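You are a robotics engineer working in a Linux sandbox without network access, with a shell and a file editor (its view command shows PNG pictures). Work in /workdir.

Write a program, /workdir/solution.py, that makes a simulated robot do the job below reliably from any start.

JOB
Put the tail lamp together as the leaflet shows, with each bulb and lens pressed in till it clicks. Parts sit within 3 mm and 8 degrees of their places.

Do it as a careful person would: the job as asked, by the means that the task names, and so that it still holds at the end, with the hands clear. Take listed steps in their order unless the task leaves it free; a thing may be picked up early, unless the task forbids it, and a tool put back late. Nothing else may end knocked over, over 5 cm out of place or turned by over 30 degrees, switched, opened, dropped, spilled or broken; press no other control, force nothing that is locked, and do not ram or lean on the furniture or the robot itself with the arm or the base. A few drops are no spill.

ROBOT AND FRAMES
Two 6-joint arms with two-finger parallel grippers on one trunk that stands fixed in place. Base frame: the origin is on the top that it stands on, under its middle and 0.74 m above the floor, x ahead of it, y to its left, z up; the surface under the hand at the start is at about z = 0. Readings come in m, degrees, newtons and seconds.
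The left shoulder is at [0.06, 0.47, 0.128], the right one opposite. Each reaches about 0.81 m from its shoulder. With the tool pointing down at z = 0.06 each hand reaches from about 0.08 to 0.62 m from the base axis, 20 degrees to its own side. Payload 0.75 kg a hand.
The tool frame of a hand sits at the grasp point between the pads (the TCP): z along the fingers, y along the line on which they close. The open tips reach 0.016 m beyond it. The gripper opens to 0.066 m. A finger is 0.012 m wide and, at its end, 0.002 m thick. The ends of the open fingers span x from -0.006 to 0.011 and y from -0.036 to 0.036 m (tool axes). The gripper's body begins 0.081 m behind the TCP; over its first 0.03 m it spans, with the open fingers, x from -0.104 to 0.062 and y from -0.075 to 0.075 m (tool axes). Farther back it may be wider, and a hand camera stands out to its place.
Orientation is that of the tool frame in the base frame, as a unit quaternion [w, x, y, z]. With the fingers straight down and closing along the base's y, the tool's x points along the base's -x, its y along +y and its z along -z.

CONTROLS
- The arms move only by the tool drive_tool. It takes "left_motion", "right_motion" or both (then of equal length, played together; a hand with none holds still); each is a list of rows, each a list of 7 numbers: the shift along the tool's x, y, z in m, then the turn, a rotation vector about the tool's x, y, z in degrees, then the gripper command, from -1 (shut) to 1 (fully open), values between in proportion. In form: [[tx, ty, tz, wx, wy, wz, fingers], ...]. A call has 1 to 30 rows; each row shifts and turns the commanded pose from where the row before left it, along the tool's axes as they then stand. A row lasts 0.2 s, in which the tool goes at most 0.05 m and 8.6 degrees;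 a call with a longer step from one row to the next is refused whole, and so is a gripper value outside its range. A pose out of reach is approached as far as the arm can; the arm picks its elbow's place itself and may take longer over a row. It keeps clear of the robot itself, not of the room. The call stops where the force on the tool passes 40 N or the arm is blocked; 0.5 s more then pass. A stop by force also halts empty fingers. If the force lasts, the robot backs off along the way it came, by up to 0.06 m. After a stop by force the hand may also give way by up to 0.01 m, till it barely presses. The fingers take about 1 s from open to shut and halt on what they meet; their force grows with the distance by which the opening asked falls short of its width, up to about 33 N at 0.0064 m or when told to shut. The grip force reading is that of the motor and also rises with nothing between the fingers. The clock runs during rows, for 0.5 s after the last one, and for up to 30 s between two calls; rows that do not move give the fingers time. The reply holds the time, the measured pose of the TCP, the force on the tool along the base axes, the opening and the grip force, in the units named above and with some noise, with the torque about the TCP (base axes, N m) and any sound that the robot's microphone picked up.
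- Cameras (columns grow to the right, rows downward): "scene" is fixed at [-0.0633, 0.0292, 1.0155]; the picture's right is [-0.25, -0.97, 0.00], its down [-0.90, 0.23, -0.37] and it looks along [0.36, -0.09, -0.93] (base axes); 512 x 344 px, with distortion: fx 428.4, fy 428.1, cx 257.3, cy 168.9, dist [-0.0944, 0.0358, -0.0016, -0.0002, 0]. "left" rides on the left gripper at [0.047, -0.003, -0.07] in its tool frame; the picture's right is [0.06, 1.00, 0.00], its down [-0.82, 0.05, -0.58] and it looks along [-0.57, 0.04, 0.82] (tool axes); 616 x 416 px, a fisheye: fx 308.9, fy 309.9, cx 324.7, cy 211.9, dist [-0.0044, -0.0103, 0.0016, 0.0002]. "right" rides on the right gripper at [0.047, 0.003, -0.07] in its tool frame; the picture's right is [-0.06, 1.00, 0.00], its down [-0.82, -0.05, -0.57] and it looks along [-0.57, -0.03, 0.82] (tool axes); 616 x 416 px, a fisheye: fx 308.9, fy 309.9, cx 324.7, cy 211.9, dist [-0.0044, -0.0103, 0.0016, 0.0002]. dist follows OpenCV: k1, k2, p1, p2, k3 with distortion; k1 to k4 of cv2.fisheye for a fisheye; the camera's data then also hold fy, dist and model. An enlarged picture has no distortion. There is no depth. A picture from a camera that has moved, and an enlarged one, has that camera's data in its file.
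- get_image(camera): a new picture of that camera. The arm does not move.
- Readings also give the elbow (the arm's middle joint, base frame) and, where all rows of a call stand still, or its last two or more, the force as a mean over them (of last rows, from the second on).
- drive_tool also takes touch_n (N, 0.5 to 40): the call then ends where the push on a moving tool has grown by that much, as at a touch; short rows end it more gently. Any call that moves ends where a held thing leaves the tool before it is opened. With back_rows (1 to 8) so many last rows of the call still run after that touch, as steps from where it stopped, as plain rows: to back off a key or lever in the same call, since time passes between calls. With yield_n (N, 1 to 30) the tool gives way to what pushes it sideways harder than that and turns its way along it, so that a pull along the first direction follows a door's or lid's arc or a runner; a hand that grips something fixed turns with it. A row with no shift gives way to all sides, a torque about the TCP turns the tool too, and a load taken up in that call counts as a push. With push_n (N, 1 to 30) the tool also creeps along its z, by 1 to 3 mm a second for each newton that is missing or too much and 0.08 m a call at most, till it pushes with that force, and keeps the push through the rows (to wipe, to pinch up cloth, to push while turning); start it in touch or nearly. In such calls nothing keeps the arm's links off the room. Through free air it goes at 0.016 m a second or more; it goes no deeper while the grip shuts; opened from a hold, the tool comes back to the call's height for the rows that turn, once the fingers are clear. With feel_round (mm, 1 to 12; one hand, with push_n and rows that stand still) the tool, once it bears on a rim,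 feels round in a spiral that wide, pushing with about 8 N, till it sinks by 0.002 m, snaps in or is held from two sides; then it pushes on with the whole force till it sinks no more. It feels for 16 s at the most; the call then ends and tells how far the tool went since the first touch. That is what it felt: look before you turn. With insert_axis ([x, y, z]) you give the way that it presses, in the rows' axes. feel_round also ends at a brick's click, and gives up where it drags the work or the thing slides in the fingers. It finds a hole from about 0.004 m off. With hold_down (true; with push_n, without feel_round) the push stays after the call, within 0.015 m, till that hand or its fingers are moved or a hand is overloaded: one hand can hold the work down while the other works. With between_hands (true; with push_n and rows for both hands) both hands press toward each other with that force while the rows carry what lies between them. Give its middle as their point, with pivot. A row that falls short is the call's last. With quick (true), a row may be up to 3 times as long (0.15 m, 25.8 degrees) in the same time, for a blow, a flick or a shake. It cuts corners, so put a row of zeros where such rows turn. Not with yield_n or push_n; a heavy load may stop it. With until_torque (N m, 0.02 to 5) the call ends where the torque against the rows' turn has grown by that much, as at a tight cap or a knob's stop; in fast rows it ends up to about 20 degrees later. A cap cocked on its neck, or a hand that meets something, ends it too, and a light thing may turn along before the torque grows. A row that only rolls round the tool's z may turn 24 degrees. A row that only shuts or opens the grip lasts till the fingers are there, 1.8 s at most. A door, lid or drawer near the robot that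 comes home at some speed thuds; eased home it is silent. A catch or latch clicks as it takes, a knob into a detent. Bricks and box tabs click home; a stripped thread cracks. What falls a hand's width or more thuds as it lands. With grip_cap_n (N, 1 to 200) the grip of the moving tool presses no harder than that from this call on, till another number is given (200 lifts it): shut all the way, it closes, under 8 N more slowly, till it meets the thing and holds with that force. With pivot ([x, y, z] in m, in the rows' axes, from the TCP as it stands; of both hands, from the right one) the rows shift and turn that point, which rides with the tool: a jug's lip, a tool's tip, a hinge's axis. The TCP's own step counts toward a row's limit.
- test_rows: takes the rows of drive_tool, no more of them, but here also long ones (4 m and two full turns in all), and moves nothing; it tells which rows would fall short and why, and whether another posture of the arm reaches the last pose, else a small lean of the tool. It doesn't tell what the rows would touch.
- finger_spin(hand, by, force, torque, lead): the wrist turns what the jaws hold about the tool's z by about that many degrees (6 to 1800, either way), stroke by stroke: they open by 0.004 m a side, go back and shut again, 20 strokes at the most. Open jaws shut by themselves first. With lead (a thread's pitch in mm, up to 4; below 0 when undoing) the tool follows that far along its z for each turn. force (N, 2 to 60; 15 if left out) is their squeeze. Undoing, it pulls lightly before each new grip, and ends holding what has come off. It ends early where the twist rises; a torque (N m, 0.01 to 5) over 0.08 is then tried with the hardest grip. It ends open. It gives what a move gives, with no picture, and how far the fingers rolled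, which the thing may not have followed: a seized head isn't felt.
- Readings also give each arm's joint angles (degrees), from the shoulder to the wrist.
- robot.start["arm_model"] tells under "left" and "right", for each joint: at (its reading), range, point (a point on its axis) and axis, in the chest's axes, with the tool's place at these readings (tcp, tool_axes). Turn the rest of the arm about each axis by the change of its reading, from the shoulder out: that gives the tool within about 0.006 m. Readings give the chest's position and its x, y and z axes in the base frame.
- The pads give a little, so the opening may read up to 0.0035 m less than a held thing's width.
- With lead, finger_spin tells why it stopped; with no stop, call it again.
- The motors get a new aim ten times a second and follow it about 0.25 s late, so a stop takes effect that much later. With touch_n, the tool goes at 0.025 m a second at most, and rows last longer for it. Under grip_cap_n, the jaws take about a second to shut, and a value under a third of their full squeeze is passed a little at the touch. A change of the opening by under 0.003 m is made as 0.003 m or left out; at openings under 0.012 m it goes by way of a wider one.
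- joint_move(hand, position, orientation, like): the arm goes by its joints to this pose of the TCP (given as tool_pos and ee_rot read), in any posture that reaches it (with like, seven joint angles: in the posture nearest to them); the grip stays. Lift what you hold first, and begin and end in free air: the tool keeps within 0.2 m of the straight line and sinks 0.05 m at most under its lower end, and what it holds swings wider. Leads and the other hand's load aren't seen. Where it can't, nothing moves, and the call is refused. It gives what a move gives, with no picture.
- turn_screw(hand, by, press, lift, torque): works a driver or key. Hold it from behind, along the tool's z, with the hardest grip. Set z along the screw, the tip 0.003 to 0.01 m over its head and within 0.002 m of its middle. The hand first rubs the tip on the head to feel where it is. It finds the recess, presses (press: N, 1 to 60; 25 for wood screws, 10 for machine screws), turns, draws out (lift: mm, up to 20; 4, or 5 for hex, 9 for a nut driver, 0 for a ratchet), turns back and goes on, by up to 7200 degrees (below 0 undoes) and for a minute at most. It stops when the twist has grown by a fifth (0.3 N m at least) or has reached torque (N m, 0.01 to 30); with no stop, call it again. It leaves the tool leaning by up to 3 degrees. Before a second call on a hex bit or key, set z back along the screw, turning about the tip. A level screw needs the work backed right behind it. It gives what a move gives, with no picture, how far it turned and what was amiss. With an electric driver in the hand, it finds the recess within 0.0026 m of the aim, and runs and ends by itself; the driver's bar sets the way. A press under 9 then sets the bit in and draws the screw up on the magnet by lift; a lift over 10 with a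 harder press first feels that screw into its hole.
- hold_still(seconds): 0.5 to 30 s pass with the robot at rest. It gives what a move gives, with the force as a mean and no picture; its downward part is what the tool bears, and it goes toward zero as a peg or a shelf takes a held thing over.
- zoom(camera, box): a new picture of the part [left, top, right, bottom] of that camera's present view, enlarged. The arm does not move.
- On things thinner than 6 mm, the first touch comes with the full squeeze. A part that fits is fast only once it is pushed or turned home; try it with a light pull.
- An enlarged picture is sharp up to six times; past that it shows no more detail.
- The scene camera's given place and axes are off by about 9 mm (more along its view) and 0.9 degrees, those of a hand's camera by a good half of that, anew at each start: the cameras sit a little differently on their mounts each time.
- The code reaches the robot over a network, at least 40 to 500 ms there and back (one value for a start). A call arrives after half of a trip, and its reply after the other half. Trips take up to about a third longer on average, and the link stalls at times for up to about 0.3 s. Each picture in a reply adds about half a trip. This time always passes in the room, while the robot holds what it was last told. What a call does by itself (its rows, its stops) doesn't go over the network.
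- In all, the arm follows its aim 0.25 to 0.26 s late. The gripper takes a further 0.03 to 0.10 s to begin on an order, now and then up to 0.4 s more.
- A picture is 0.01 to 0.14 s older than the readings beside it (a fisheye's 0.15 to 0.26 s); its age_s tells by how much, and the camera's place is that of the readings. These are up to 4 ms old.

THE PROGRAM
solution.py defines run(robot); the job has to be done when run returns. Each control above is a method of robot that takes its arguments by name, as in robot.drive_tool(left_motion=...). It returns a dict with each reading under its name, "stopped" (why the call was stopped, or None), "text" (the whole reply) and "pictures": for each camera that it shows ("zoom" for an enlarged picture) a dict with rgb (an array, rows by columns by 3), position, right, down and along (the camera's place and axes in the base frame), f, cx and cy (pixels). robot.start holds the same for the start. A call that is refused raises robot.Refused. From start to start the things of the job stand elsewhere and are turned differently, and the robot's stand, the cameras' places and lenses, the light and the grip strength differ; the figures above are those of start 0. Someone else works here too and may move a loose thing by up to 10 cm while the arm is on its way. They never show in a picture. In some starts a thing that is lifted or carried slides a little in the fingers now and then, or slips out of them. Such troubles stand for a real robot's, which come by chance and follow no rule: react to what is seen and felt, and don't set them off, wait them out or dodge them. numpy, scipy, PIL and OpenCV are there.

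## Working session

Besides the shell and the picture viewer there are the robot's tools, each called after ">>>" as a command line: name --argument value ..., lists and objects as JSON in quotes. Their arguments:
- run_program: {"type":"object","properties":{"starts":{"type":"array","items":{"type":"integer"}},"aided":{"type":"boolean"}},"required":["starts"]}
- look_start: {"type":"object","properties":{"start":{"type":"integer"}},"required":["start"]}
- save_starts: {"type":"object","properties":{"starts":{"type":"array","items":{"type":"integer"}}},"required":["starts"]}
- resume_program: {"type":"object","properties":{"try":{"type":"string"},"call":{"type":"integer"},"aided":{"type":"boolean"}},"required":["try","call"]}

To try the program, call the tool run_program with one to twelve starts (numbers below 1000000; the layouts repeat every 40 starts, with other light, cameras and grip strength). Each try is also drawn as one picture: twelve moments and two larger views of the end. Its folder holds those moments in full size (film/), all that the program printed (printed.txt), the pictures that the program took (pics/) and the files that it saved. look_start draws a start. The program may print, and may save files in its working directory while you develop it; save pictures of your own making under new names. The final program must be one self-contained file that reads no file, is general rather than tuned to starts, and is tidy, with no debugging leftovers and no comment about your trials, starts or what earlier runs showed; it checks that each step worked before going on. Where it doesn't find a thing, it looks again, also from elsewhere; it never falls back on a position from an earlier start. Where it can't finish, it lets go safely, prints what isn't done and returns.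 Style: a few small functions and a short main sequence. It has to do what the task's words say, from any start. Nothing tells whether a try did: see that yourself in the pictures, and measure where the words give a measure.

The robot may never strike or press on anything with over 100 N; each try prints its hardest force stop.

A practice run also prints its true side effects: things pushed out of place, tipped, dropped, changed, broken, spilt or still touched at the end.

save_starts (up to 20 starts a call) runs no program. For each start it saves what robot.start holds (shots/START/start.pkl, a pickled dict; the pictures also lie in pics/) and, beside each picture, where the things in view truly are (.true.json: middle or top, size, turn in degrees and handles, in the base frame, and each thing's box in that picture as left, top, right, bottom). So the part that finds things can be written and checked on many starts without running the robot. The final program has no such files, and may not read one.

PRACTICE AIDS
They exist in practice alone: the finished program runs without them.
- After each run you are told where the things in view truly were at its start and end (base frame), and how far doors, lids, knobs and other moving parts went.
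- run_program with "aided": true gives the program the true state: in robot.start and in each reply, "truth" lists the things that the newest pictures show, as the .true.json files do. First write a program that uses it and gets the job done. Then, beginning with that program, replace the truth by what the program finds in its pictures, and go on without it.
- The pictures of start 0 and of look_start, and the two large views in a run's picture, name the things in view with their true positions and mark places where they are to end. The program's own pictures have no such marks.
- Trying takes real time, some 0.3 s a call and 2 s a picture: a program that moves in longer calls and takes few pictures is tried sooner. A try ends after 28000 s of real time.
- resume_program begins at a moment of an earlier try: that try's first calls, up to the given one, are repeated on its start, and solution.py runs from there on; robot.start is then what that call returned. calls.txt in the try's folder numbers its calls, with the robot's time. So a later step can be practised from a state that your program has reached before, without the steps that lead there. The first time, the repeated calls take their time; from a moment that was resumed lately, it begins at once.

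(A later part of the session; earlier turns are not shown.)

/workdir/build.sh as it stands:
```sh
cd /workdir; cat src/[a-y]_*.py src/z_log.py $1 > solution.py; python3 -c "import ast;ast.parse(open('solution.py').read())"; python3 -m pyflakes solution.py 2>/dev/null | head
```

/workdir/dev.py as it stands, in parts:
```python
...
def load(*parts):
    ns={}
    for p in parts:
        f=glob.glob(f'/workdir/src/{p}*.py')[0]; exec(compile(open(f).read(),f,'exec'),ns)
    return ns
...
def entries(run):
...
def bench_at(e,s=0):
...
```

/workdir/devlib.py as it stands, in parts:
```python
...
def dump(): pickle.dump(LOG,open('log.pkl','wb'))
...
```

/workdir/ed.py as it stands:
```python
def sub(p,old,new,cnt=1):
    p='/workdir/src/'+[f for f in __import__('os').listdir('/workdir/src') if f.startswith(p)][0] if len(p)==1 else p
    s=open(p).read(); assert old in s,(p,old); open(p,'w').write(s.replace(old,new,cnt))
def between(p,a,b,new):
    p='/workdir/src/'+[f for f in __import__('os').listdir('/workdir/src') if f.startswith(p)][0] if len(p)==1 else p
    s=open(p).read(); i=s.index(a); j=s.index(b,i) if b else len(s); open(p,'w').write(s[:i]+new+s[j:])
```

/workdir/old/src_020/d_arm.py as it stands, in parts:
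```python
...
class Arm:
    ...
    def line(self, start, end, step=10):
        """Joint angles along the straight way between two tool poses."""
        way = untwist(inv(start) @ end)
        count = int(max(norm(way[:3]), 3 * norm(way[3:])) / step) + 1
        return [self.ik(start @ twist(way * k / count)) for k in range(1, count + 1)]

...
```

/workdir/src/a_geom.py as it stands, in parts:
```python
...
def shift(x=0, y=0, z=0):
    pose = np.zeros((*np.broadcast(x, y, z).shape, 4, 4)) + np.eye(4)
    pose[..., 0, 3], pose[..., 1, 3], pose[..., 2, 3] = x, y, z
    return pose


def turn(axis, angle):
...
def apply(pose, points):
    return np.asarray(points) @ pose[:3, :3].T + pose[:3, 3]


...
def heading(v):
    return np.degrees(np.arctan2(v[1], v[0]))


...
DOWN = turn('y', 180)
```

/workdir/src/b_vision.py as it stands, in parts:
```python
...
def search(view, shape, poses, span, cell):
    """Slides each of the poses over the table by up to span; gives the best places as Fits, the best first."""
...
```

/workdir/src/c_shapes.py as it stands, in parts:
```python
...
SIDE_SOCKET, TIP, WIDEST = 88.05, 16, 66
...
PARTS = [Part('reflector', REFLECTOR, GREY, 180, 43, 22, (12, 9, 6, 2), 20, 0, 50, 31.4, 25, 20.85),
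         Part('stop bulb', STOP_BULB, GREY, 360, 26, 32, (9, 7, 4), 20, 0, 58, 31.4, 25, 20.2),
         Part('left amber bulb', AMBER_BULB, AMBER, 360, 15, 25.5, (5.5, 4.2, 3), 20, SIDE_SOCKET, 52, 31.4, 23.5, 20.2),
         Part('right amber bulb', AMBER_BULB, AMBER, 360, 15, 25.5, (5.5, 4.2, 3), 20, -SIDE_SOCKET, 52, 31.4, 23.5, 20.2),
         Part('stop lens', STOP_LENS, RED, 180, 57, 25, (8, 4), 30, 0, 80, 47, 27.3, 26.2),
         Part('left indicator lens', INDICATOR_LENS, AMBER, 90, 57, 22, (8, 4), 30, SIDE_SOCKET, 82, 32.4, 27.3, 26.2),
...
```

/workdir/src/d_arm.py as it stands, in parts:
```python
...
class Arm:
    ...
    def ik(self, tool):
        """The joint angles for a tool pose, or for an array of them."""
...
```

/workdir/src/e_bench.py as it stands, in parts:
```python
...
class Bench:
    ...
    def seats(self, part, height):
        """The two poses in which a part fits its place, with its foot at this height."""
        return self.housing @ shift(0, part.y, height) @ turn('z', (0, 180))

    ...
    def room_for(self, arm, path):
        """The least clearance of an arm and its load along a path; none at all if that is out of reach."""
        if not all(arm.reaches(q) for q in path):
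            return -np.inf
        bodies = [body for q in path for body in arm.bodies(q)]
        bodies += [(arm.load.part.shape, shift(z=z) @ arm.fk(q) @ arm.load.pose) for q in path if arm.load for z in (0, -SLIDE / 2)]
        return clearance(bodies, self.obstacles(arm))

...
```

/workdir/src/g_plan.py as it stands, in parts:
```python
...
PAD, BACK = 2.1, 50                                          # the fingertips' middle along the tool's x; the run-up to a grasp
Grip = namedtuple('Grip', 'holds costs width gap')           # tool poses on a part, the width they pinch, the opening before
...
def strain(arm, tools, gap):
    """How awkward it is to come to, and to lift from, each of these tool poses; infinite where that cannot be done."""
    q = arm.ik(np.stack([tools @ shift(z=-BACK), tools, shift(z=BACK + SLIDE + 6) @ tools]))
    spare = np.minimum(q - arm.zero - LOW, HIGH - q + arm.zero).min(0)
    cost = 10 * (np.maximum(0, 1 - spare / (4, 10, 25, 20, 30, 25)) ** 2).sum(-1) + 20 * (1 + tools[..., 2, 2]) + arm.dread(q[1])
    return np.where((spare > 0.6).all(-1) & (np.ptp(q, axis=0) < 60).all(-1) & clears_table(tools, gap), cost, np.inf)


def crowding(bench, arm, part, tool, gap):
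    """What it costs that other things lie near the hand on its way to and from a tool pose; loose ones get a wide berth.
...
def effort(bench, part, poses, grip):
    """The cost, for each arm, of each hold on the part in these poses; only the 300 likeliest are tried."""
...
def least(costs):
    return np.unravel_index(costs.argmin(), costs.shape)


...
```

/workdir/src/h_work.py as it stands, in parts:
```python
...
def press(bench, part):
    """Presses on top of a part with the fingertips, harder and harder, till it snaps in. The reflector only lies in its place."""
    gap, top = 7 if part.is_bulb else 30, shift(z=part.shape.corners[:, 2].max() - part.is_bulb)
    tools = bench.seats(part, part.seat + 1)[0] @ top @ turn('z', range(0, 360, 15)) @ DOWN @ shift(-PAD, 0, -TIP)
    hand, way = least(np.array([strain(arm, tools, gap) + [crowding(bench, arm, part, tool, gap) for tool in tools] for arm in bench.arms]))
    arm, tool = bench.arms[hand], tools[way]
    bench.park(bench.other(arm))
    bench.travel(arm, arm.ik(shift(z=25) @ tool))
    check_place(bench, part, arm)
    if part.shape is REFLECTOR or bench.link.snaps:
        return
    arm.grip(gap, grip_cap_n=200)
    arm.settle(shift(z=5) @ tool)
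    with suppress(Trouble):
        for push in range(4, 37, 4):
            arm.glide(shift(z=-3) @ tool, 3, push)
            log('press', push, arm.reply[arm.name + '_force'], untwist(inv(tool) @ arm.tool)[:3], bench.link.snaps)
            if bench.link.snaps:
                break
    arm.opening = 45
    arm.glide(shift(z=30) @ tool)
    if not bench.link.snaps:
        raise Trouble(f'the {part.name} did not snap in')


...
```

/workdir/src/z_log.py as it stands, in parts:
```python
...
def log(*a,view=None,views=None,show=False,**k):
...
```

```bash
cd /workdir; cat > t104.py <<'E'
from mlib import *
L=entries('042_start27')
e=[e for e in L if e['tag'][0]=='TROUBLE'][0]
b=bench_at(e,27); part=PARTS[0]
for n,(s,p) in b.things.items(): print(n,apply(p,s.middle).round(),round(heading(p[:,0])))
gap, top = 7 if part.is_bulb else 30, shift(z=part.shape.corners[:, 2].max() - part.is_bulb)
tools = b.seats(part, part.seat + 1)[0] @ top @ turn('z', range(0, 360, 15)) @ DOWN @ shift(-PAD, 0, -TIP)
S=np.array([strain(arm, tools, gap) for arm in b.arms]); C=np.array([[crowding(b, arm, part, tool, gap) for tool in tools] for arm in b.arms])
print(S.round()); print(C.round())
for arm in b.arms: print(arm.q, arm.zero, (arm.ik(tools[0])-arm.zero), arm.gap)
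hand,way=least(S+C); arm=b.arms[hand]; q=arm.ik(shift(z=25)@tools[way]); print(hand,way,b.room_for(arm,[q]),b.room_for(arm,[arm.q]))
E
python3 t104.py; sed -n 1,258p src/f_find.py
```

```text
housing [171.  26.  17.] -1
leaflet [442.  24. 132.] -1
wall [732.   0. 450.] 0
rack [ 83. 271.  10.] 0
stop lens [ 246. -243.   23.] 88
reflector [171.  27.  35.] 179
left indicator lens [278.  34.  20.] 93
right indicator lens [ 263. -116.   19.] 75
stop bulb [-53. 151.  13.] 15
left amber bulb [225. 300.   9.] -89
right amber bulb [101.  51.   8.] -28
[[inf inf inf inf inf inf inf inf inf inf inf inf inf inf inf inf inf inf inf inf inf inf inf inf]
 [inf inf inf inf inf inf inf inf inf inf inf inf inf inf inf inf inf inf inf inf inf inf inf inf]]
[[0. 0. 0. 0. 0. 0. 0. 0. 0. 0. 0. 0. 0. 0. 0. 0. 0. 0. 0. 0. 0. 0. 0. 0.]
 [0. 0. 0. 0. 0. 0. 0. 0. 0. 0. 0. 0. 0. 0. 0. 0. 0. 0. 0. 0. 0. 0. 0. 0.]]
[ 72.58   8.39 106.72   8.24  45.8  -23.15] [-0.59 -0.22 -0.24  3.03 -1.78 -0.91] [76.25 24.89 87.49 -3.03 69.86 75.85] 57.3
[  4.92 -15.38  90.2    0.08  90.    -0.22] [-1.17 -0.13  0.3  -0.14  1.13 -0.65] [78.29 34.6  70.25  0.14 73.84 78.49] 65.9
0 0 -inf 30.0


# ---------------------------------------------------------------- finding things

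LEVEL = np.array([10, 10, 1, 0.4, 0.4, 6])                   # the slack of a thing that stands on the table
LOOSE = np.array([15, 15, 15, 3, 3, 5])                      # the same, seen by a camera whose pose is in doubt
FREE = np.array([5, 5, 5, 15, 15, 8])                        # that of a thing that may lie at any slant


def turned(pose, yaws):
    return [shift(*pose[:3, 3]) @ turn('z', yaw) @ frame(pose[:3, :3]) for yaw in yaws]


def levelled(pose):
    return shift(*pose[:2, 3]) @ turn('z', heading(pose[:, 0]))


def best_fit(views, shape, guesses, slack, others=(), reaches=(6, 4, 2.5, 1.2, 0.6), **options):
    """The best fit from several guesses, each tried with a long and a short first reach."""
    return max((fit(views, shape, guess, slack, others, reaches[first:], **options) for guess in guesses for first in (0, 2)[:len(reaches) // 2]),
               key=lambda f: f.quality)


def unless_beaten(usual, unusual, margin):
    return unusual if unusual.quality > usual.quality + margin else usual


def find_fixture(view, shape, guess, span, yaws, slack, cell):
    """Searches for a thing round a guess, then fits it; the quality is that of the search."""
    best = search(view, shape, turned(guess, yaws), span, cell)[0]
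    guesses = best.pose @ shift(*np.c_[np.zeros(3), np.eye(3), -np.eye(3)] * slack[:3, None] / 2)
    return Fit(best_fit([view], shape, guesses, slack, (), np.array([2.4, 1.5, 1.2, 0.4]) * cell).pose, best.quality)


def calibrate_mount(bench, arm):
    """Finds where the camera really sits by looking at the open fingers."""
    view, shape = bench.look(arm, apply(arm.tool, (0, 0, 10)), 46), Shape(fingers(WIDEST), 1.5)
    view.pose, view.arms, camera = arm.mount, (), arm.mount
    guesses = [camera @ shift(*off) @ inv(camera) for off in product((-6, 0, 6), (-6, 0, 6), (-14, 0, 14))]
    found = best_fit([view], shape, guesses, np.array([3, 3, 8, 0.3, 0.3, 0.3]), axes=camera)
    arm.mount = inv(found.pose) @ camera
    log('mount', arm.name, found.quality, untwist(inv(camera) @ arm.mount))


def calibrate_joints(bench, sightings, mounts):
    """Finds the joints' zeros and the housing's pose that agree best with how the hands' cameras saw the housing."""
    def errors(x):
        housing = shift(*x[24:26]) @ turn('z', x[26])
        misses = [untwist(inv(housing) @ arm.fk(read + x[k:k + 6]) @ twist(x[k + 6:k + 12]) @ mounts[k // 12] @ seen)
                  / (0.5, 0.5, 0.5, 0.2, 0.2, 0.2) for arm, read, seen in sightings for k in [12 * bench.arms.index(arm)]]
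        return np.r_[np.ravel(misses), x[:24] / np.tile([2] * 6 + [0.4] * 6, 2)]

    x = least_squares(errors, np.r_[np.zeros(24), bench.housing[:2, 3], heading(bench.housing[:, 0])], loss='soft_l1').x
    for arm, mount, own in zip(bench.arms, mounts, x[:24].reshape(2, 12)):
        arm.zero, arm.usual_zero, arm.mount = own[:6], own[:6], twist(own[6:]) @ mount
    bench.things['housing'] = HOUSING, shift(*x[24:26]) @ turn('z', x[26])
    log('calibrated', x, np.sqrt((errors(x)[:-24].reshape(-1, 6) ** 2).mean(0)))


def calibrate(bench):
    """Each hand looks at the housing from several sides."""
    sightings, mounts = [], [arm.mount for arm in bench.arms]
    for arm in bench.arms:
        for yaw, lean, y, distance in ((0, 0, 40, 260), (-90, -25, 40, 200), (90, -30, 20, 220), (180, 25, 60, 190), (-90, 40, -30, 190)):
            point, wanted = apply(bench.housing, (0, y * arm.side, 25)), turn('z', yaw * arm.side) @ turn('y', lean) @ DOWN
            bench.vantage(arm, point, distance, lambda way, q: norm(untwist(inv(wanted) @ arm.fk(q))[3:]))
            view = bench.look(arm, point, 130)
            found = find_fixture(view, HOUSING, bench.housing, 60, range(-9, 10, 3), LOOSE, 2.5)
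            log('housing', arm.name, found.quality, untwist(inv(bench.housing) @ found.pose), view=view, pose=found.pose)
            if found.quality > 0.5:
                sightings.append((arm, arm.read, inv(view.pose) @ found.pose))
                calibrate_joints(bench, sightings, mounts)
        bench.park(arm)


def true_up(bench, arm, view):
    """Corrects an arm's pose, and that of a view by its camera, by where the view shows the housing; tells if it does.

    The first correction after a travel may be large, later ones only small.
    """
    is_first = (arm.zero == arm.usual_zero).all()
    axes, slack = shift(*apply(view.pose, (0, 0, 80))), np.repeat((2, 0.7) if is_first else (1, 0.3), 3)
    offsets = [np.zeros(6), *bench.random.normal(0, 1.2, (12 * is_first, 6))]
    fits = [best_fit([view], HOUSING, [axes @ twist(off * slack) @ inv(axes) @ bench.housing], slack, bench.bodies('housing'),
                     (4, 2.5, 2.5, 1.2, 0.6), axes=axes) for off in offsets]
    found = max(fits, key=lambda f: f.quality - 0.01 * norm(untwist(inv(axes) @ f.pose @ inv(bench.housing) @ axes) / slack) ** 2)
    log('trued', found.quality, untwist(inv(bench.housing) @ found.pose), view=view, pose=found.pose)
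    if found.quality > 0.5:
        arm.zero = arm.ik(bench.housing @ inv(found.pose) @ arm.tool) - arm.read
        view.pose, view.arms = arm.tool @ arm.mount, bench.screens(arm)
    return found.quality > 0.5


def rib_bonus(views, part, pose):
    """Above zero if ribs show along the x of a lens's top in this pose, below zero if the top is seen without them."""
    half, view = part.shape.corners.max(0), max(views, key=lambda view: unit(view.eye - pose[:3, 3]) @ pose[:3, 2])
    if not part.is_lens or angle(view.eye - apply(pose, (0, 0, half[2])), pose[:3, 2]) > 45:
        return 0
    top = np.stack(np.broadcast_arrays(np.arange(-18, 19), np.arange(6 - half[1], half[1] - 6, 0.5)[:, None], half[2]), -1)
    tones, level = view.tones(view.project(apply(pose, top)), max(0.7, 0.4 * view.scale(pose[:3, 3])))
    contrast = np.percentile(abs(np.median(np.gradient(tones[..., 0], axis=0) / level, axis=1)), 70)
    return np.interp(contrast, (0.005, 0.04), (-0.1, 0.1))


def spot(bench, view, part, point, span, lie):
    """The places within span of a point where the view shows a part like this one that lies so, the likeliest first."""
    yaws = np.arange(0, part.period if abs(lie[2, 2]) > 0.99 else 360, 15 if part.is_bulb else 7.5)
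    poses = shift(*point[:2]) @ turn('z', yaws) @ lie
    others = [body for name, body in bench.things.items()
              if name not in (part.name, 'housing', 'rack') and (name not in bench.fitted or body[0] is part.shape)]
    places, white = [], np.median(view.rgb[::8, ::8], (0, 1))
    for pose, quality in search(view, part.shape, poses, span, 1.3 if part.is_bulb else 2):
        middle = apply(pose, part.shape.middle)
        inside = middle + (apply(pose, part.shape.points) - middle) * 0.7
        rgb = (view.rgb[tuple(np.clip(view.project(inside), 0, view.size - 1).astype(int).T[::-1])] + 5) / white
        tints = -np.diff(rgb) / rgb.sum(1, keepdims=True)
        tint = np.median(tints[tints.sum(1) >= np.median(tints.sum(1))], 0)
        sight = view.eye, unit(middle - view.eye)[None]
        if np.isinf(cast(others, *sight)[0][0]):
            likelihood = 1 if cast([bench.things['housing']], *sight)[1][0] in ('table', 'wood') else 0.75
            places.append(Fit(pose, quality * likelihood * (1 - 0.5 * min(1, (norm(tint - part.tint) / 0.3) ** 2))))
    return sorted(places, key=lambda f: -f.quality)


def overlook(bench, part, point, lies):
    """Looks down on a point with a hand's camera; gives the arm, and the likeliest poses of a part near there."""
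    arm = bench.arms[int(point[1] < 0)]
    bench.park(bench.other(arm))
    bench.vantage(arm, point, 200, lambda way, q: angle(way, (0, 0, -1)))
    view = bench.look(arm, point, 160)
    places = [place for lie in lies for place in spot(bench, view, part, point, 120, lie)[:2] if place.quality > 0.3]
    if len(lies) > 1:
        places = [Fit(found.pose, 0.8 * found.quality + 0.2 * place.quality) for place in places
                  for found in [best_fit([view], part.shape, [place.pose], FREE, bench.bodies(part.name))]]
    places.sort(key=lambda f: -f.quality)
    log('spot', part.name, len(lies), [(round(float(f.quality), 2), round(norm(apply(f.pose, part.shape.middle) - point))) for f in places[:5]], view=view, places=[tuple(f) for f in places])
    if not places or places[0].quality < 0.5:
        raise Trouble(f'the {part.name} is not here')
    return arm, [place.pose for place in places[:5 if len(lies) > 1 else 1]]


def examine(bench, part, views, poses, fallen):
    """The pose of a part that agrees best with close views of it."""
    others, sight = bench.bodies(part.name), unit(apply(poses[0], part.shape.middle) - views[0].eye)
    if part.is_bulb:
        poses = poses + [pose @ shift(z=part.grip) @ turn('y', 180) @ shift(z=-part.grip) for pose in poses[:2]]
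    if fallen or part.is_bulb:
        poses = [shift(*sight / sight[2] * rise) @ pose for pose in poses for rise in ((-8, 0, 8) if fallen else (0, 10))]
    slack = FREE if fallen or part.is_bulb else LEVEL
    fits = [best_fit(views, part.shape, [pose], slack, others, play=2) for pose in poses]
    found = max(fits, key=lambda f: f.quality + max(rib_bonus(views, part, f.pose @ turn('z', yaw)) for yaw in (0, 90)))
    yaws = range(0, 180, 20) if part.is_bulb else range(0, 180, part.period)
    fits = [best_fit(views, part.shape, [found.pose @ turn('z', yaw)], slack, others, (4, 2.5, 1.2, 0.6), play=2) for yaw in yaws]
    return max(fits, key=lambda f: f.quality + rib_bonus(views, part, f.pose))


def inspect(bench, part, point, fallen):
    """Looks for a part near a point, and finds how it lies; gives the views that show it."""
    for _ in range(2):
        arm, poses = overlook(bench, part, point, [part.resting(), *(part.tumbles() if fallen else ())])
        before, point = point, apply(poses[0], part.shape.middle)
        if norm((point - before)[:2]) < 40:
            break
    views, known = [bench.look(arm, point, part.shape.radius + 20)], bench.pose(part)
    if fallen or part.is_bulb:
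        sight, length = unit(point - views[0].eye), poses[0][:3, 2] * part.is_bulb
        bench.put(part, poses[0])
        bench.vantage(arm, point, 140 + part.shape.radius, lambda way, q: abs(angle(way, sight) - 40) + 30 * abs(way @ length), part.shape.radius)
        views.append(bench.look(arm, point, part.shape.radius + 20))
    found = examine(bench, part, views, poses, fallen)
    ribs = rib_bonus(views, part, found.pose)
    log('examined', part.name, found.quality, ribs, apply(found.pose, part.shape.middle), found.pose[2, :3], views=views, pose=found.pose, poses=poses, fallen=fallen)
    is_rack = clearance([(part.shape, found.pose)], [bench.things['rack']]) < -3
    if found.quality < (0.7 if fallen or part.is_bulb else 0.8) or ribs < 0 or is_rack:
        bench.put(part, known)
        raise Trouble(f'this is not the {part.name}')
    bench.put(part, found.pose)
    return views


def scan(bench):
    """Enlarged views of the whole table by the scene's camera, each with its middle."""
    for arm in bench.arms:
        bench.park(arm)
    return [(bench.look(None, point, 230), point) for point in np.array(list(product((100, 400), (-340, 0, 340), [0])))]


def sightings(bench, part, tiles):
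    return sorted((place for view, point in tiles for place in spot(bench, view, part, point, 190, part.resting())),
                  key=lambda f: -f.quality)


def places_to_look(bench, part):
    """Where a part was last seen, then where the scene's camera shows its like, then the housing and all the table."""
    yield bench.middle(part)
    yield from (apply(place.pose, part.shape.middle) for place in sightings(bench, part, scan(bench))[:3])
    yield from (apply(bench.housing, (0, y, 25)) for y in (70, -70))
    yield from np.array(list(product((280, 100, 450), (400, -400, 200, -200, 0), [10])))


def find(bench, part):
    """Finds a part. One that was never gripped is looked for everywhere as it rests before it is as it may have fallen."""
    for ways in [(False, True)] if part.name in bench.handled else [(False,), (True,)]:
        for point in places_to_look(bench, part):
            for fallen in ways:
                with suppress(Trouble):
                    return inspect(bench, part, point, fallen)
    raise Trouble('did not find the ' + part.name)


def unfold(bench):
    """Takes both arms up and out of the scene camera's view."""
    for arm in bench.arms:
        arm.anchor()
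        arm.follow([np.r_[arm.q[0], PARK[1:5], arm.q[5]], PARK])
        calibrate_mount(bench, arm)


def refine_fixture(bench, shape, guess, point, span, yaws):
    """Looks at a point of a thing that stands on the table with the left hand's camera; gives the thing's shape and pose."""
    bench.vantage(bench.arms[0], apply(guess, point), 330, lambda way, q: angle(way, (0.6, 0, -1)), 100)
    view = bench.look(bench.arms[0], apply(guess, point), 260)
    found = find_fixture(view, shape, guess, span, yaws, LEVEL, 3)
    log('fixture', 'rack' if shape is RACK else 'leaflet', found.quality, untwist(inv(guess) @ found.pose), found.pose[:2, 3], view=view, pose=found.pose)
    return shape, levelled(found.pose)


def find_fixtures(bench):
    """Finds the housing, the leaflet with the wall behind it and the rack, and the errors of the arms and cameras."""
    for arm in bench.arms:
        bench.park(arm)
    view = bench.look(None, np.array((280, 0, 0)), 300)
    seen = levelled(find_fixture(view, HOUSING, shift(280), 150, range(-21, 22, 3), LEVEL, 2).pose)
    view = bench.look(None, apply(seen, (200, 0, 0)), 400)
    fits = [find_fixture(view, LEAFLET, seen @ shift(260, y), 90, range(-15, 16, 3), LEVEL, 4) for y in (-120, 0, 120)]
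    leaflet = levelled(max(fits, key=lambda f: f.quality).pose)
    bench.things = {'housing': (HOUSING, seen), 'leaflet': (LEAFLET, leaflet @ shift(-30)), 'wall': (WALL, shift(leaflet[0, 3] + 70))}
    calibrate(bench)
    correction = bench.housing @ inv(seen)
    bench.scene.pose = correction @ bench.scene.pose
    bench.things['leaflet'] = refine_fixture(bench, LEAFLET, correction @ leaflet, (-96, 0, 0), 24, (-3, 0, 3))
    bench.things['wall'] = WALL, shift(bench.things['leaflet'][1][0, 3] + 90)
    bench.things['rack'] = refine_fixture(bench, RACK, bench.housing @ shift(-90, 250), (0, 0, 20), 100, range(-9, 10, 3))


def find_parts(bench):
    """Finds where the parts lie; of two that are alike, the one farther left is for the left place."""
    tiles = scan(bench)
    for part in sorted(PARTS, key=lambda part: -part.shape.radius):
        bench.put(part, sightings(bench, part, tiles)[0].pose)
    log('scanned', views=[view for view, _ in tiles])
    for part in sorted(PARTS, key=lambda part: bench.middle(part)[1]):
        with suppress(Trouble):
            find(bench, part)
    for left, right in (PARTS[2:4], PARTS[5:7]):
        if bench.middle(left)[1] < bench.middle(right)[1]:
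            bench.things[left.name], bench.things[right.name] = bench.things[right.name], bench.things[left.name]
    log('surveyed')
```

```bash
cd /workdir; cat > t105.py <<'E'
from mlib import *
import glob,collections
seen={}
for d in sorted(glob.glob('runs/03[3-7]_*')+glob.glob('runs/04*')):
    n=d.split('/')[1]; s=int(n.split('start')[1])
    try: L=entries(n)
    except Exception: continue
    e=[e for e in L if e['tag'][0]=='surveyed']
    if not e: continue
    b=bench_at(e[0],3); H=b.housing
    T=H@shift(z=47)@DOWN@shift(0,0,-TIP)
    seen.setdefault(s%40,[]).append((H[:2,3].round().tolist(),round(min((a.ik(T)-a.zero)[0] for a in b.arms),1)))
for k in sorted(seen,key=lambda k:-seen[k][0][1])[:10]: print(k,seen[k])
print(len(seen))
E
python3 t105.py
```

```text
27 [([172.0, 25.0], np.float64(76.4)), ([171.0, 26.0], np.float64(76.5))]
17 [([216.0, 31.0], np.float64(72.1)), ([214.0, 31.0], np.float64(72.2))]
22 [([211.0, -69.0], np.float64(71.1))]
35 [([220.0, 32.0], np.float64(70.8)), ([221.0, 31.0], np.float64(70.7)), ([217.0, 31.0], np.float64(70.6))]
31 [([219.0, -70.0], np.float64(70.3)), ([222.0, -71.0], np.float64(70.2)), ([223.0, -72.0], np.float64(70.2))]
4 [([214.0, -20.0], np.float64(70.2))]
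26 [([214.0, 31.0], np.float64(69.9)), ([205.0, 29.0], np.float64(70.2)), ([213.0, 32.0], np.float64(70.0)), ([214.0, 31.0], np.float64(70.1))]
15 [([205.0, -70.0], np.float64(69.4)), ([204.0, -70.0], np.float64(69.4))]
19 [([218.0, -25.0], np.float64(69.1))]
23 [([267.0, -19.0], np.float64(66.6)), ([264.0, -19.0], np.float64(66.7))]
40
```

```bash
cd /workdir; python3 - <<'E'
from ed import *
sub('h',"""    tools = bench.seats(part, part.seat + 1)[0] @ top @ turn('z', range(0, 360, 15)) @ DOWN @ shift(-PAD, 0, -TIP)
    hand, way = least(np.array([strain(arm, tools, gap) + [crowding(bench, arm, part, tool, gap) for tool in tools] for arm in bench.arms]))
""","""    yaw, lean = np.array(list(product(range(0, 360, 15), (0, -4, 4, -8, 8)))).T
    holds = top @ turn('z', yaw) @ turn('y', lean) @ DOWN @ shift(-PAD, 0, -TIP)
    seat = bench.seats(part, part.seat + 1)[0]
    hand, way = least(abs(lean) + effort(bench, part, seat, Grip(holds, abs(lean), 0, gap)))
""")
sub('h',"arm, tool = bench.arms[hand], tools[way]","arm, tool = bench.arms[hand], seat @ holds[way]")
E
sh build.sh; cat > t104.py <<'E'
from mlib import *
for run in ('042_start27','040_start2026','040_start2031','040_start2003'):
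  L=entries(run)
  for e in [e for e in L if e['tag'][0] in ('in place',) or e['tag'][0]=='TROUBLE' and run[2]=='2'][:7 if run[2]=='0' else 1]:
    b=bench_at(e,27); part=[p for p in PARTS if p.name==e['tag'][1]][0]; t=time.time()
    gap, top = 7 if part.is_bulb else 30, shift(z=part.shape.corners[:, 2].max() - part.is_bulb)
    yaw, lean = np.array(list(product(range(0, 360, 15), (0, -4, 4, -8, 8)))).T
    holds = top @ turn('z', yaw) @ turn('y', lean) @ DOWN @ shift(-PAD, 0, -TIP)
    seat = b.seats(part, part.seat + 1)[0]
    c=abs(lean) + effort(b, part, seat, Grip(holds, abs(lean), 0, gap))
    hand, way = least(c); a=b.arms[hand]
    print(run,part.name,hand,yaw[way],lean[way],c.min().round(1),(a.ik(seat@holds[way])-a.zero).round(1),round(time.time()-t,1))
E
python3 t104.py; cat mkres.py; sed -n 108,116p runs/042_start27/calls.txt
```

```text
042_start27 reflector 0 15 4 6.9 [74.4 24.9 87.6  1.3 69.9 87.3] 0.2
040_start2026 reflector 0 0 0 0.0 [69.7 26.3 84.8  1.5 69.2 72.9] 0.8
040_start2026 stop bulb 0 0 0 0.0 [69.9 25.  83.4  1.3 71.9 73.3] 0.8
040_start2026 left amber bulb 0 0 0 0.0 [ 65.2  11.4 106.    1.7  63.   68.4] 0.4
040_start2026 right amber bulb 1 0 0 0.0 [70.1 21.8 90.6 -3.1 68.1 74.8] 0.7
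040_start2026 stop lens 0 0 0 0.0 [69.6 24.7 82.5  1.8 73.2 72.9] 0.8
040_start2026 left indicator lens 0 0 0 0.0 [ 65.2  10.4 105.6   1.6  64.   68.5] 0.4
040_start2026 right indicator lens 1 0 0 0.0 [69.9 20.8 90.7 -2.9 68.5 74.7] 0.7
040_start2031 reflector 1 0 0 0.0 [69.9 20.3 95.  -2.9 64.1 66. ] 0.6
040_start2031 stop bulb 1 0 0 0.0 [70.  18.9 93.3 -3.1 67.  66.3] 0.5
040_start2031 left amber bulb 0 0 0 0.0 [70.5 28.2 78.8 -1.1 74.4 60.5] 0.8
040_start2031 right amber bulb 1 0 0 0.0 [ 64.9   5.9 113.9  -3.2  59.4  61.3] 0.4
040_start2031 stop lens 1 0 0 0.0 [70.1 18.4 92.8 -3.2 68.1 66.4] 0.5
040_start2031 left indicator lens 0 0 0 0.0 [70.2 27.3 78.8 -0.8 75.2 60.3] 0.8
040_start2031 right indicator lens 1 0 0 0.0 [ 64.5   5.  113.3  -2.7  60.9  60.7] 0.4
040_start2003 reflector 0 0 0 0.0 [65.8 38.7 62.6  3.3 78.8 67.4] 0.9
040_start2003 stop bulb 1 0 0 0.0 [66.  31.3 73.3 -2.4 75.6 66.2] 0.8
040_start2003 left amber bulb 0 0 0 0.0 [61.6 22.4 88.6  2.9 69.3 63.4] 0.5
040_start2003 right amber bulb 1 0 0 0.0 [61.  17.1 97.7 -2.4 65.5 61.1] 0.4
040_start2003 stop lens 1 0 0 0.0 [65.9 31.3 71.8 -2.2 77.4 66.1] 0.8
040_start2003 left indicator lens 0 0 0 0.0 [61.1 22.  87.5  3.7 71.1 62.7] 0.5
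040_start2003 right indicator lens 1 0 0 0.0 [61.1 16.4 97.2 -2.5 66.8 61.4] 0.4
# python3 mkres.py run call first_part [last_part] -> x_resume.py : carries on from that call with the logged bench
from mlib import *
import base64
run,call,first=sys.argv[1],int(sys.argv[2]),int(sys.argv[3]); last=int(sys.argv[4]) if len(sys.argv)>4 else 7
L=entries(run); e=[e for e in L if e.get('things') and int(e['line'].split()[0])<=call][-1]
x=[e for e in L if e['tag'][0]=='calibrated'][-1]['tag'][1]
S=dict(things=e['things'],mounts=e['mounts'],usual=[o[:6] for o in x[:24].reshape(2,12)],scene=[e for e in L if e['tag'][0]=='scanned'][0]['views'][0][1])
open('x_resume.py','w').write(f'''
import base64
def _run(robot):
    robot=Spy(robot); robot.start=dict(robot.start,pictures={{c:robot.get_image(camera=c)['pictures'][c] for c in ('scene','left','right')}}); bench=Bench(robot); S=pickle.loads(base64.b64decode({base64.b64encode(pickle.dumps(S))!r}))
    SH={{'wall':WALL,'housing':HOUSING,'rack':RACK,'leaflet':LEAFLET,**{{p.name:p.shape for p in PARTS}}}}
    bench.things={{n:(SH[n],T) for n,T in S['things'].items()}}; bench.scene.pose=S['scene']
    for a,m,z in zip(bench.arms,S['mounts'],S['usual']): a.mount=m; a.zero=a.usual_zero=z; a.opening=a.gap; a.anchor()
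    bench.fitted={{p.name for p in PARTS[:{first}]}}; bench.handled={{p.name for p in PARTS[:{first}+{int(os.environ.get('HANDLED',0))}]}}
    log('calibrated',np.array({x.tolist()}))
    try:
        for part in PARTS[{first}:{last}]: install(bench,part)
    except Trouble as t: print('Not done',t)
    persist(retire,bench)
''')
108 336.2 s drive_tool
109 336.4 s zoom
110 336.8 s zoom
111 342.5 s drive_tool
112 344.9 s drive_tool
113 350.2 s drive_tool
114 355.5 s drive_tool
115 356.6 s drive_tool
116 359.6 s drive_tool
```

```bash
cd /workdir; python3 mkres.py 042_start27 113 1 2; sh build.sh x_resume.py
```

```text
(no output)
```

>>> resume_program --try "042_start27" --call 113 --aided true

```text
start 27: the program ran to its end; ended at 757 s after 160 calls; force stops 0; side effects: none; picture: runs/043_start27/film.png
truly, at the start (base frame, m): lamp reflector middle [0.188, 0.366, 0.013], turned -164.0 degrees; stop bulb middle [-0.059, 0.154, 0.013], turned 116.0 degrees; amber bulb middle [0.095, 0.054, 0.008], turned -27.0 degrees; amber bulb middle [0.217, 0.304, 0.008], turned 2.0 degrees; stop lens middle [0.246, -0.238, 0.023], turned 178.0 degrees; indicator lens middle [0.271, 0.039, 0.02], turned -177.0 degrees; indicator lens middle [0.26, -0.11, 0.02], turned -14.0 degrees; leaflet middle [0.424, 0.03, 0.133], turned -90.0 degrees
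truly, at the end (base frame, m): lamp reflector middle [0.165, 0.03, 0.033], turned -90.0 degrees; stop bulb middle [0.165, 0.03, 0.043], turned 90.0 degrees; amber bulb middle [0.095, 0.054, 0.008], turned -27.0 degrees; amber bulb middle [0.217, 0.304, 0.008], turned 2.0 degrees; stop lens middle [0.246, -0.238, 0.023], turned 178.0 degrees; indicator lens middle [0.271, 0.039, 0.02], turned -177.0 degrees; indicator lens middle [0.26, -0.11, 0.02], turned -14.0 degrees
```

```bash
cd /workdir; grep -v -E "trued|knocked|spot" runs/043_start27/log.txt | cut -c1-220 | head -70
```

```text
5 353s calibrated [ -0.6  -0.2  -0.2   3.   -1.8  -0.9   1.3   0.2   0.2   0.    0.1   0.   -1.2  -0.1   0.3  -0.1   1.1  -0.7   1.1  -0.2   0.1  -0.    0.1  -0.  171.4  26.2  -0.7]
13 368s examined stop bulb 0.79 0 [-52.5 151.1  12.9] [ 0. -1.  0.] TRUE [-59. 154.  13.] 116.0 90 [0.0, 0.026]
13 368s plan stop bulb left False 63.49 0 67 67 [-54.6 174.3  12.9]
16 381s pregrasp stop bulb 0.73 0.75 [ 0.6 -0.3  0.7  0.4 -0.3 -0.3]
18 387s rolling [3.9 1.  0. ] [ 3.  -2.1  0.8  0.8  0.2 -0.6] [  75.6   20.9  135.1   76.1   71.1 -152. ]
19 390s rolled [3.9 1.  0. ] [ 1.9 -1.4  0.2  0.6  0.2  0. ] [  73.9   20.7  135.1   74.8   71.8 -152.5]
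29 411s examined stop bulb 0.77 0 [ 29.6 173.4  12.7] [-0.3  1.   0. ] TRUE [ 23. 176.  13.] 15.0 90 [-0.003, 0.029]
29 411s plan stop bulb left False 46.95 46 35 15 [163.  260.3  15.6]
32 431s pregrasp stop bulb 0.83 0.78 [-0.5 -0.1 -0.3 -0.1 -0.1  0. ]
37 443s gripped stop bulb 45.1 17.3 [-0.9 -0.1  0.4  0.1 -0.1 -0.1]
56 476s examined stop bulb 0.77 0 [170.6 234.5  14. ] [0.9 0.3 0. ] TRUE [163. 238.  13.] -131.0 90 [-0.004, 0.03]
56 476s plan stop bulb left True 14.54 26 40 50 [171.4  26.2  25. ]
59 488s pregrasp stop bulb 0.74 0.74 [-0.2 -0.1 -0.1  0.   0.1 -0.8]
63 498s gripped stop bulb 24.4 17.8 [-0.4  0.5  1.2 -0.   0.3  0.1]
69 512s measured stop bulb 0.81 [ 0.3 -0.2  0.3  0.2 -0.3  2.5] [ 1.   1.4 74.6  0.5  0.3  1.8] TRUE [166.  31.  97.] 92.0 1 [0.074, 0.12]
74 531s measured stop bulb 0.82 [-0.2  0.  -0.1  0.3 -0.   0.6] [ 0.3 -0.2 59.   0.1 -0.4  0.3] TRUE [165.  30.  82.] 90.0 1 [0.059, 0.105]
78 540s measured stop bulb 0.83 [ 0.1 -0.   0.  -0.1 -0.2 -0.6] [ 0.2  0.2 35.9 -0.2 -0.2 -0.8] TRUE [165.  30.  59.] 89.0 0 [0.036, 0.082]
79 547s lowered [4.2, -3.7, 9.9] [2.9 0.5 6.5]
81 547s measured stop bulb 0.81 [ 0.1  0.1  0.   0.1 -0.3 -0.2] [ 2.7  0.6 31.3 -0.3 -0.8 -0.4] TRUE [167.  31.  54.] 90.0 1 [0.031, 0.077]
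86 558s measured stop bulb 0.82 [ 0.1  0.1 -0.   0.3 -0.1  1. ] [ 0.1  0.4 36.7  0.1  0.1  3.9] TRUE [165.  30.  59.] 93.0 0 [0.036, 0.082]
87 565s lowered [-1.6, 3.8, 8.9] [2.  0.6 6.4]
89 565s measured stop bulb 0.83 [ 0.2 -0.   0.1 -0.1 -0.6 -0.1] [ 2.4  0.5 31.3 -0.4 -1.4  2.7] TRUE [167.  31.  54.] 93.0 1 [0.031, 0.077]
96 581s measured stop bulb 0.82 [ 0.3  0.2  0.   0.5 -0.3 -0.2] [ 0.4  0.4 36.6  0.6 -0.2 -3.2] TRUE [165.  30.  59.] 87.0 1 [0.036, 0.082]
97 588s lowered [4.6, -4.1, 10.8] [ 2.8 -0.4  6.5]
99 588s measured stop bulb 0.77 [ 0.1  0.   0.1  0.1 -0.4 -0.1] [ 2.8 -0.7 31.4 -0.1 -0.8 -3.1] TRUE [167.  29.  54.] 87.0 1 [0.031, 0.077]
100 594s TROUBLE stop bulb the stop bulb did not go in
122 646s examined stop bulb 0.77 0 [289.7 210.8  13.5] [ 1.  -0.1  0. ] TRUE [283. 215.  13.] -11.0 90 [-0.001, 0.027]
122 646s plan stop bulb left True 19.03 26 54 35 [171.4  26.2  25. ]
125 658s pregrasp stop bulb 0.7 0.73 [ 0.6  0.4  0.1  0.1 -0.1  0.8]
129 669s gripped stop bulb 24.1 18.9 [ 0.2  1.  -0.5  0.  -0.1 -0.1]
135 685s measured stop bulb 0.8 [ 0.3  0.3 -1.9  0.2 -1.   7.6] [ 0.7  1.2 72.4  0.8 -0.8  8. ] TRUE [165.  31.  95.] 101.0 0 [0.072, 0.118]
140 705s measured stop bulb 0.89 [-0.3 -0.1 -0.2 -0.3  0.5  2.5] [ 0.9 -0.7 58.5 -0.5  0.4  2.5] TRUE [166.  30.  81.] 93.0 1 [0.058, 0.104]
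143 712s measured stop bulb 0.88 [ 0.   0.1 -0.2  0.2  0.   0.5] [-0.1 -0.5 36.4  0.1 -0.2  0.6] TRUE [165.  30.  59.] 90.0 0 [0.036, 0.082]
144 718s lowered [2.6, -7.8, 0.0] [ 0.6  0.1 -2.8]
146 718s measured stop bulb 0.91 [-0.1 -0.  -0.2 -0.1  0.3  0.1] [ 0.2  0.3 22.1  0.1 -0.4 -0.1] TRUE [165.  30.  45.] 89.0 1 [0.022, 0.068]
151 734s in place stop bulb 0.83 [ 0.2  0.   1.6 -0.1 -0.3 -0.2] TRUE [165.  30.  44.] 90.0 0 [0.021, 0.067]
154 745s press 4 [1.6, -5.4, 7.0] [-1.   0.1 -1.4] 0
155 746s press 8 [0.7, -0.8, 9.9] [-2.   0.1 -1.4] 0
156 748s press 12 [0.5, 0.1, 12.5] [-2.4  0.4 -1.2] 0
157 750s told drive_tool ['heard: snap']
157 750s press 16 [0.7, -5.1, 16.9] [-3.  -0.2 -0.4] 1
```

View /workdir/runs/043_start27/film.png

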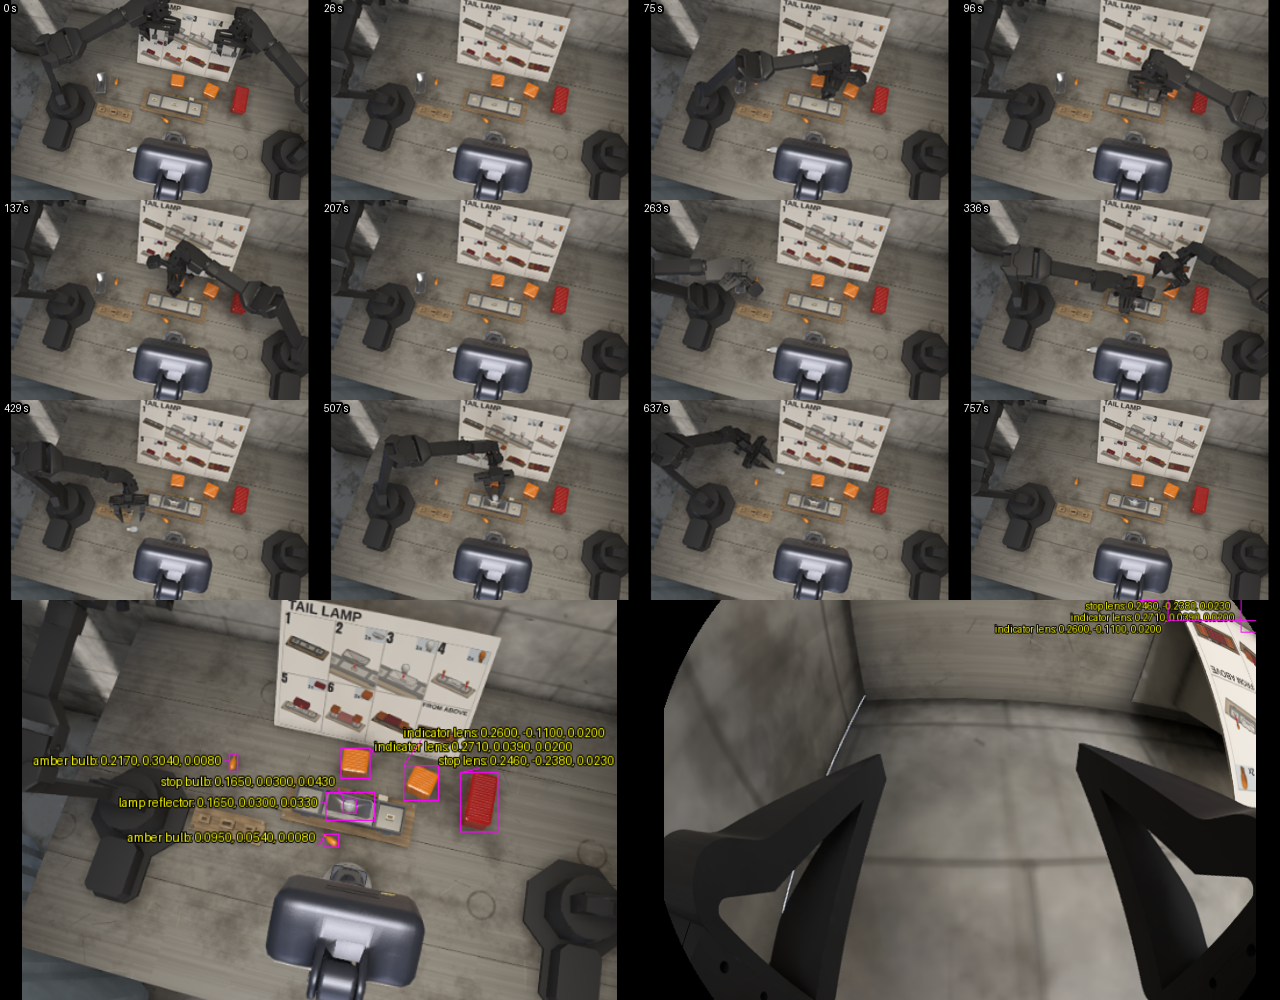

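```bash
cd /workdir; cat t88.py; python3 t88.py 043_start27 76 80; python3 t88.py 043_start27 141 145
```

```text
from mlib import *
np.set_printoptions(precision=2,suppress=True,linewidth=200)
f=open(f'runs/{sys.argv[1]}/log.pkl','rb'); L=[]
while True:
    try: L.append(pickle.load(f))
    except EOFError: break
for e in L:
    c=int(e['line'].split()[0])
    if e['tag'][0]=='moved' and int(sys.argv[2])<=c<=int(sys.argv[3]):
        a=Arm.__new__(Arm); a.side=1 if e['tag'][1]=='left' else -1
        print(c,e['tag'][1:],'goal',e['goal'],'err',e['read']-e['goal'],'drag',e['drag']+np.zeros(6),'tip',((a.fk(e['read'])-a.fk(e['goal']))@(0,0,16,1))[:3].round(1))
76 ('left', 0) goal [  57.36   32.79   87.07   45.17   83.83 -122.01] err [-0.05  0.02 -0.1   0.01  0.25 -0.15] drag [-1.  1.  1.  1. -1. -1.] tip [0.1 0.3 0.7]
79 ('left', 2) goal [  57.23   33.78   87.93   45.77   82.52 -123.  ] err [-0.25 -0.88 -0.26 -0.4   0.5   0.23] drag [-1.  1.  1.  1. -1. -1.] tip [2.8 0.6 7.3]
141 ('left', 0) goal [ 64.98  40.37  65.73  23.13 100.21  47.71] err [ 0.08 -0.16 -0.04 -0.13 -0.05  0.12] drag [-1.  1.  1. -1. -1. -1.] tip [-0.  -0.4  1.1]
144 ('left', 2) goal [65.01 41.16 66.5  22.88 98.89 46.41] err [ 0.21  0.04  0.06 -0.59 -0.29  0.1 ] drag [ 0.45  1.    1.   -1.   -1.   -1.  ] tip [ 0.4  0.  -1.8]
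```

```bash
cd /workdir; cat > t106.py <<'E'
import glob,re,numpy as np
n=0
for f in sorted(glob.glob('runs/03[5-7]_*/log.txt')+glob.glob('runs/04*/log.txt')):
    L=[l for l in open(f) if re.search(r' (lowered|measured|plan|TROUBLE) ',l)]
    for i,l in enumerate(L):
        if ' lowered ' in l:
            n+=1
            v=[float(x) for x in re.findall(r'\[([^\]]*)\]',l)[1].split()]
            if v[2]>2.5:
                def m(l): 
                    try: return re.findall(r'\[([^\]]*)\]',l)[1]
                    except: return l[:60]
                print(f.split('/')[1],l.split()[0],' '.join(L[i-1].split()[3:6])[:16],'before',m(L[i-1]),'| after',m(L[i+1]))
print(n)
E
python3 t106.py
```

```text
035_start0 186 stop bulb 0.86 before -0.1 -0.7 36.3 -0.2  0.9  1.6 | after  1.6 -1.8 29.3  0.3 -0.8  2.2
035_start1 415 right indicator  before   0.1 -88.   37.6  -0.1  -0.1  -0.1 | after   1.  -85.5  29.1   0.2   0.   -0.1
035_start26 262 left amber bulb before  0.2 88.4 34.6 -0.1  0.2  0.3 | after  0.1 87.7 29.5 -0.3 -0.1  0.1
035_start3 180 stop bulb 0.74 before  -0.6   0.3  35.1  -0.   -0.9 177.4 | after   4.   -1.7  31.5  -2.3  -0.  178.1
035_start3 256 stop bulb 0.78 before  0.3 -0.5 36.2  0.4  0.5 -2.4 | after   1.9  -2.7  36.5  -0.2   0.2 -35.9
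035_start3 606 left indicator l before    0.4   87.9   37.5   -0.    -0.8 -179.8 | after    0.5   88.3   29.     0.1   -0.4 -180. 
035_start35 163 stop bulb 0.84 before -0.3 -0.8 35.5 -0.6  1.1 -1.2 | after  1.9  0.3 31.4 -1.1 -0.3  0.3
035_start35 172 stop bulb 0.86 before  0.7  0.3 36.4  0.1 -0.7  2.3 | after  2.6  0.6 31.6 -0.8 -0.4  2.1
035_start35 181 stop bulb 0.85 before  0.2 -0.3 34.2  0.3  0.5 -2.9 | after  2.4 -0.2 31.5 -0.3 -0.3 -2.3
035_start4 121 reflector 0.88 [ before    0.4   -0.4   35.3    0.    -0.3 -179.9 | after   0.4   0.5  28.9   0.5  -7.1 179.8
035_start5 193 stop bulb 0.67 before -0.4 -0.5 34.9  0.3  0.3  3.  | after  0.9 -1.  31.9 -1.5 -0.4  3.1
035_start5 206 stop bulb 0.84 before -0.2  0.5 36.  -1.2 -1.6 -2.6 | after  0.1  0.3 28.3  0.6 -0.8 -2.8
035_start9 273 left amber bulb before   0.5  87.6  35.4  -0.5   0.1 178.3 | after   -0.3   88.4   28.     1.     0.2 -179.3
035_start9 283 left amber bulb before   -0.2   88.3   36.5   -0.2    0.  -176.7 | after   -0.2   89.2   28.6   -0.1    0.8 -176.5
036_start15 355 right amber bulb before   0.5 -88.7  35.9  -0.3  -0.   -1.8 | after   2.8 -88.6  31.5  -0.5  -1.  -12.2
036_start15 371 right amber bulb before   0.5 -88.6  35.6   0.2  -0.    3.  | after   2.5 -88.9  31.4  -0.7  -1.    4. 
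036_start15 387 right amber bulb before   0.1 -87.8  34.6   0.3   0.   -4.2 | after   1.8 -86.8  31.4  -0.3  -1.4  -3.4
036_start29 221 stop bulb 0.88 before  0.3  0.1 35.2  0.4  0.2 -0.4 | after  2.3 -1.  31.2 -0.4 -0.7  0.6
036_start29 229 stop bulb 0.86 before  0.4  0.2 34.9  0.  -0.   2.2 | after  3.6  0.3 31.6 -0.2 -1.5  3. 
037_start1028 153 stop bulb 0.8 before  0.  -0.2 33.9 -0.1  0.2  0.6 | after  2.1  1.2 31.6  0.4 -1.1  0.6
037_start1028 160 stop bulb 0.81 before  0.3  0.1 34.8  0.3  0.4  1.9 | after -0.1  0.3 28.4  0.2 -0.3  2.4
037_start1036 402 stop lens 0.83 before  -0.   -0.4  52.    0.2   0.2 180.  | after   -1.2    4.1   43.3    0.1   -0.7 -180. 
043_start27 79 stop bulb 0.83 before  0.2  0.2 35.9 -0.2 -0.2 -0.8 | after  2.7  0.6 31.3 -0.3 -0.8 -0.4
043_start27 87 stop bulb 0.82 before  0.1  0.4 36.7  0.1  0.1  3.9 | after  2.4  0.5 31.3 -0.4 -1.4  2.7
043_start27 97 stop bulb 0.82 before  0.4  0.4 36.6  0.6 -0.2 -3.2 | after  2.8 -0.7 31.4 -0.1 -0.8 -3.1
367
```

```bash
cd /workdir; cat > t107.py <<'E'
import pickle,glob,numpy as np
R=[]
for d in sorted(glob.glob('runs/03[5-7]_*')+glob.glob('runs/04*')):
    try: f=open(d+'/log.pkl','rb')
    except Exception: continue
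    L=[]
    while True:
        try: L.append(pickle.load(f))
        except EOFError: break
    last={}
    for i,e in enumerate(L):
        if e['tag'][0]=='plan': name=e['tag'][1]
        if e['tag'][0]=='moved':
            a=e['tag'][1]
            nxt=[x for x in L[i+1:i+3] if x['tag'][0]=='lowered']
            if nxt and a in last and e['tag'][2]==2:
                p=last[a]; R.append(dict(run=d,part=name,dq=e['goal']-p['goal'],e0=p['read']-p['goal'],e1=e['read']-e['goal'],d0=p['drag']+np.zeros(6),d1=e['drag'],down=nxt[0]['tag'][2],goal=e['goal'],side=a))
            last[a]=e
pickle.dump(R,open('desc.pkl','wb')); print(len(R))
from PIL import Image,ImageDraw
im=Image.new('RGB',(1500,800),'white'); D=ImageDraw.Draw(im)
for j in range(6):
    ox,oy=250+500*(j%3),200+400*(j//3); sx=(400,100,100,150,100,150)[j]; sy=250
    D.line((ox-240,oy,ox+240,oy),fill='gray'); D.line((ox,oy-190,ox,oy+190),fill='gray'); D.text((ox-240,oy-190),f'joint {j}: x=dq (tick .25), y=change of err (tick .25)',fill='black')
    for t in np.arange(-3,3.01,.25):
        if abs(t*sx)<240: D.line((ox+t*sx,oy-3,ox+t*sx,oy+3),fill='gray')
        if abs(t*sy)<190: D.line((ox-3,oy-t*sy,ox+3,oy-t*sy),fill='gray')
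    for r in R:
        x,y=ox+np.clip(r['dq'][j]*sx,-240,240),oy-np.clip((r['e1'][j]-r['e0'][j])*sy,-190,190)
        if 'lens' in r['part']: continue
        D.ellipse((x-2,y-2,x+2,y+2),fill='red' if r['down'][2]>2.5 else 'green' if r['part']=='reflector' else 'blue')
im.save('v/a.png')
E
python3 t107.py
```

```text
367
```

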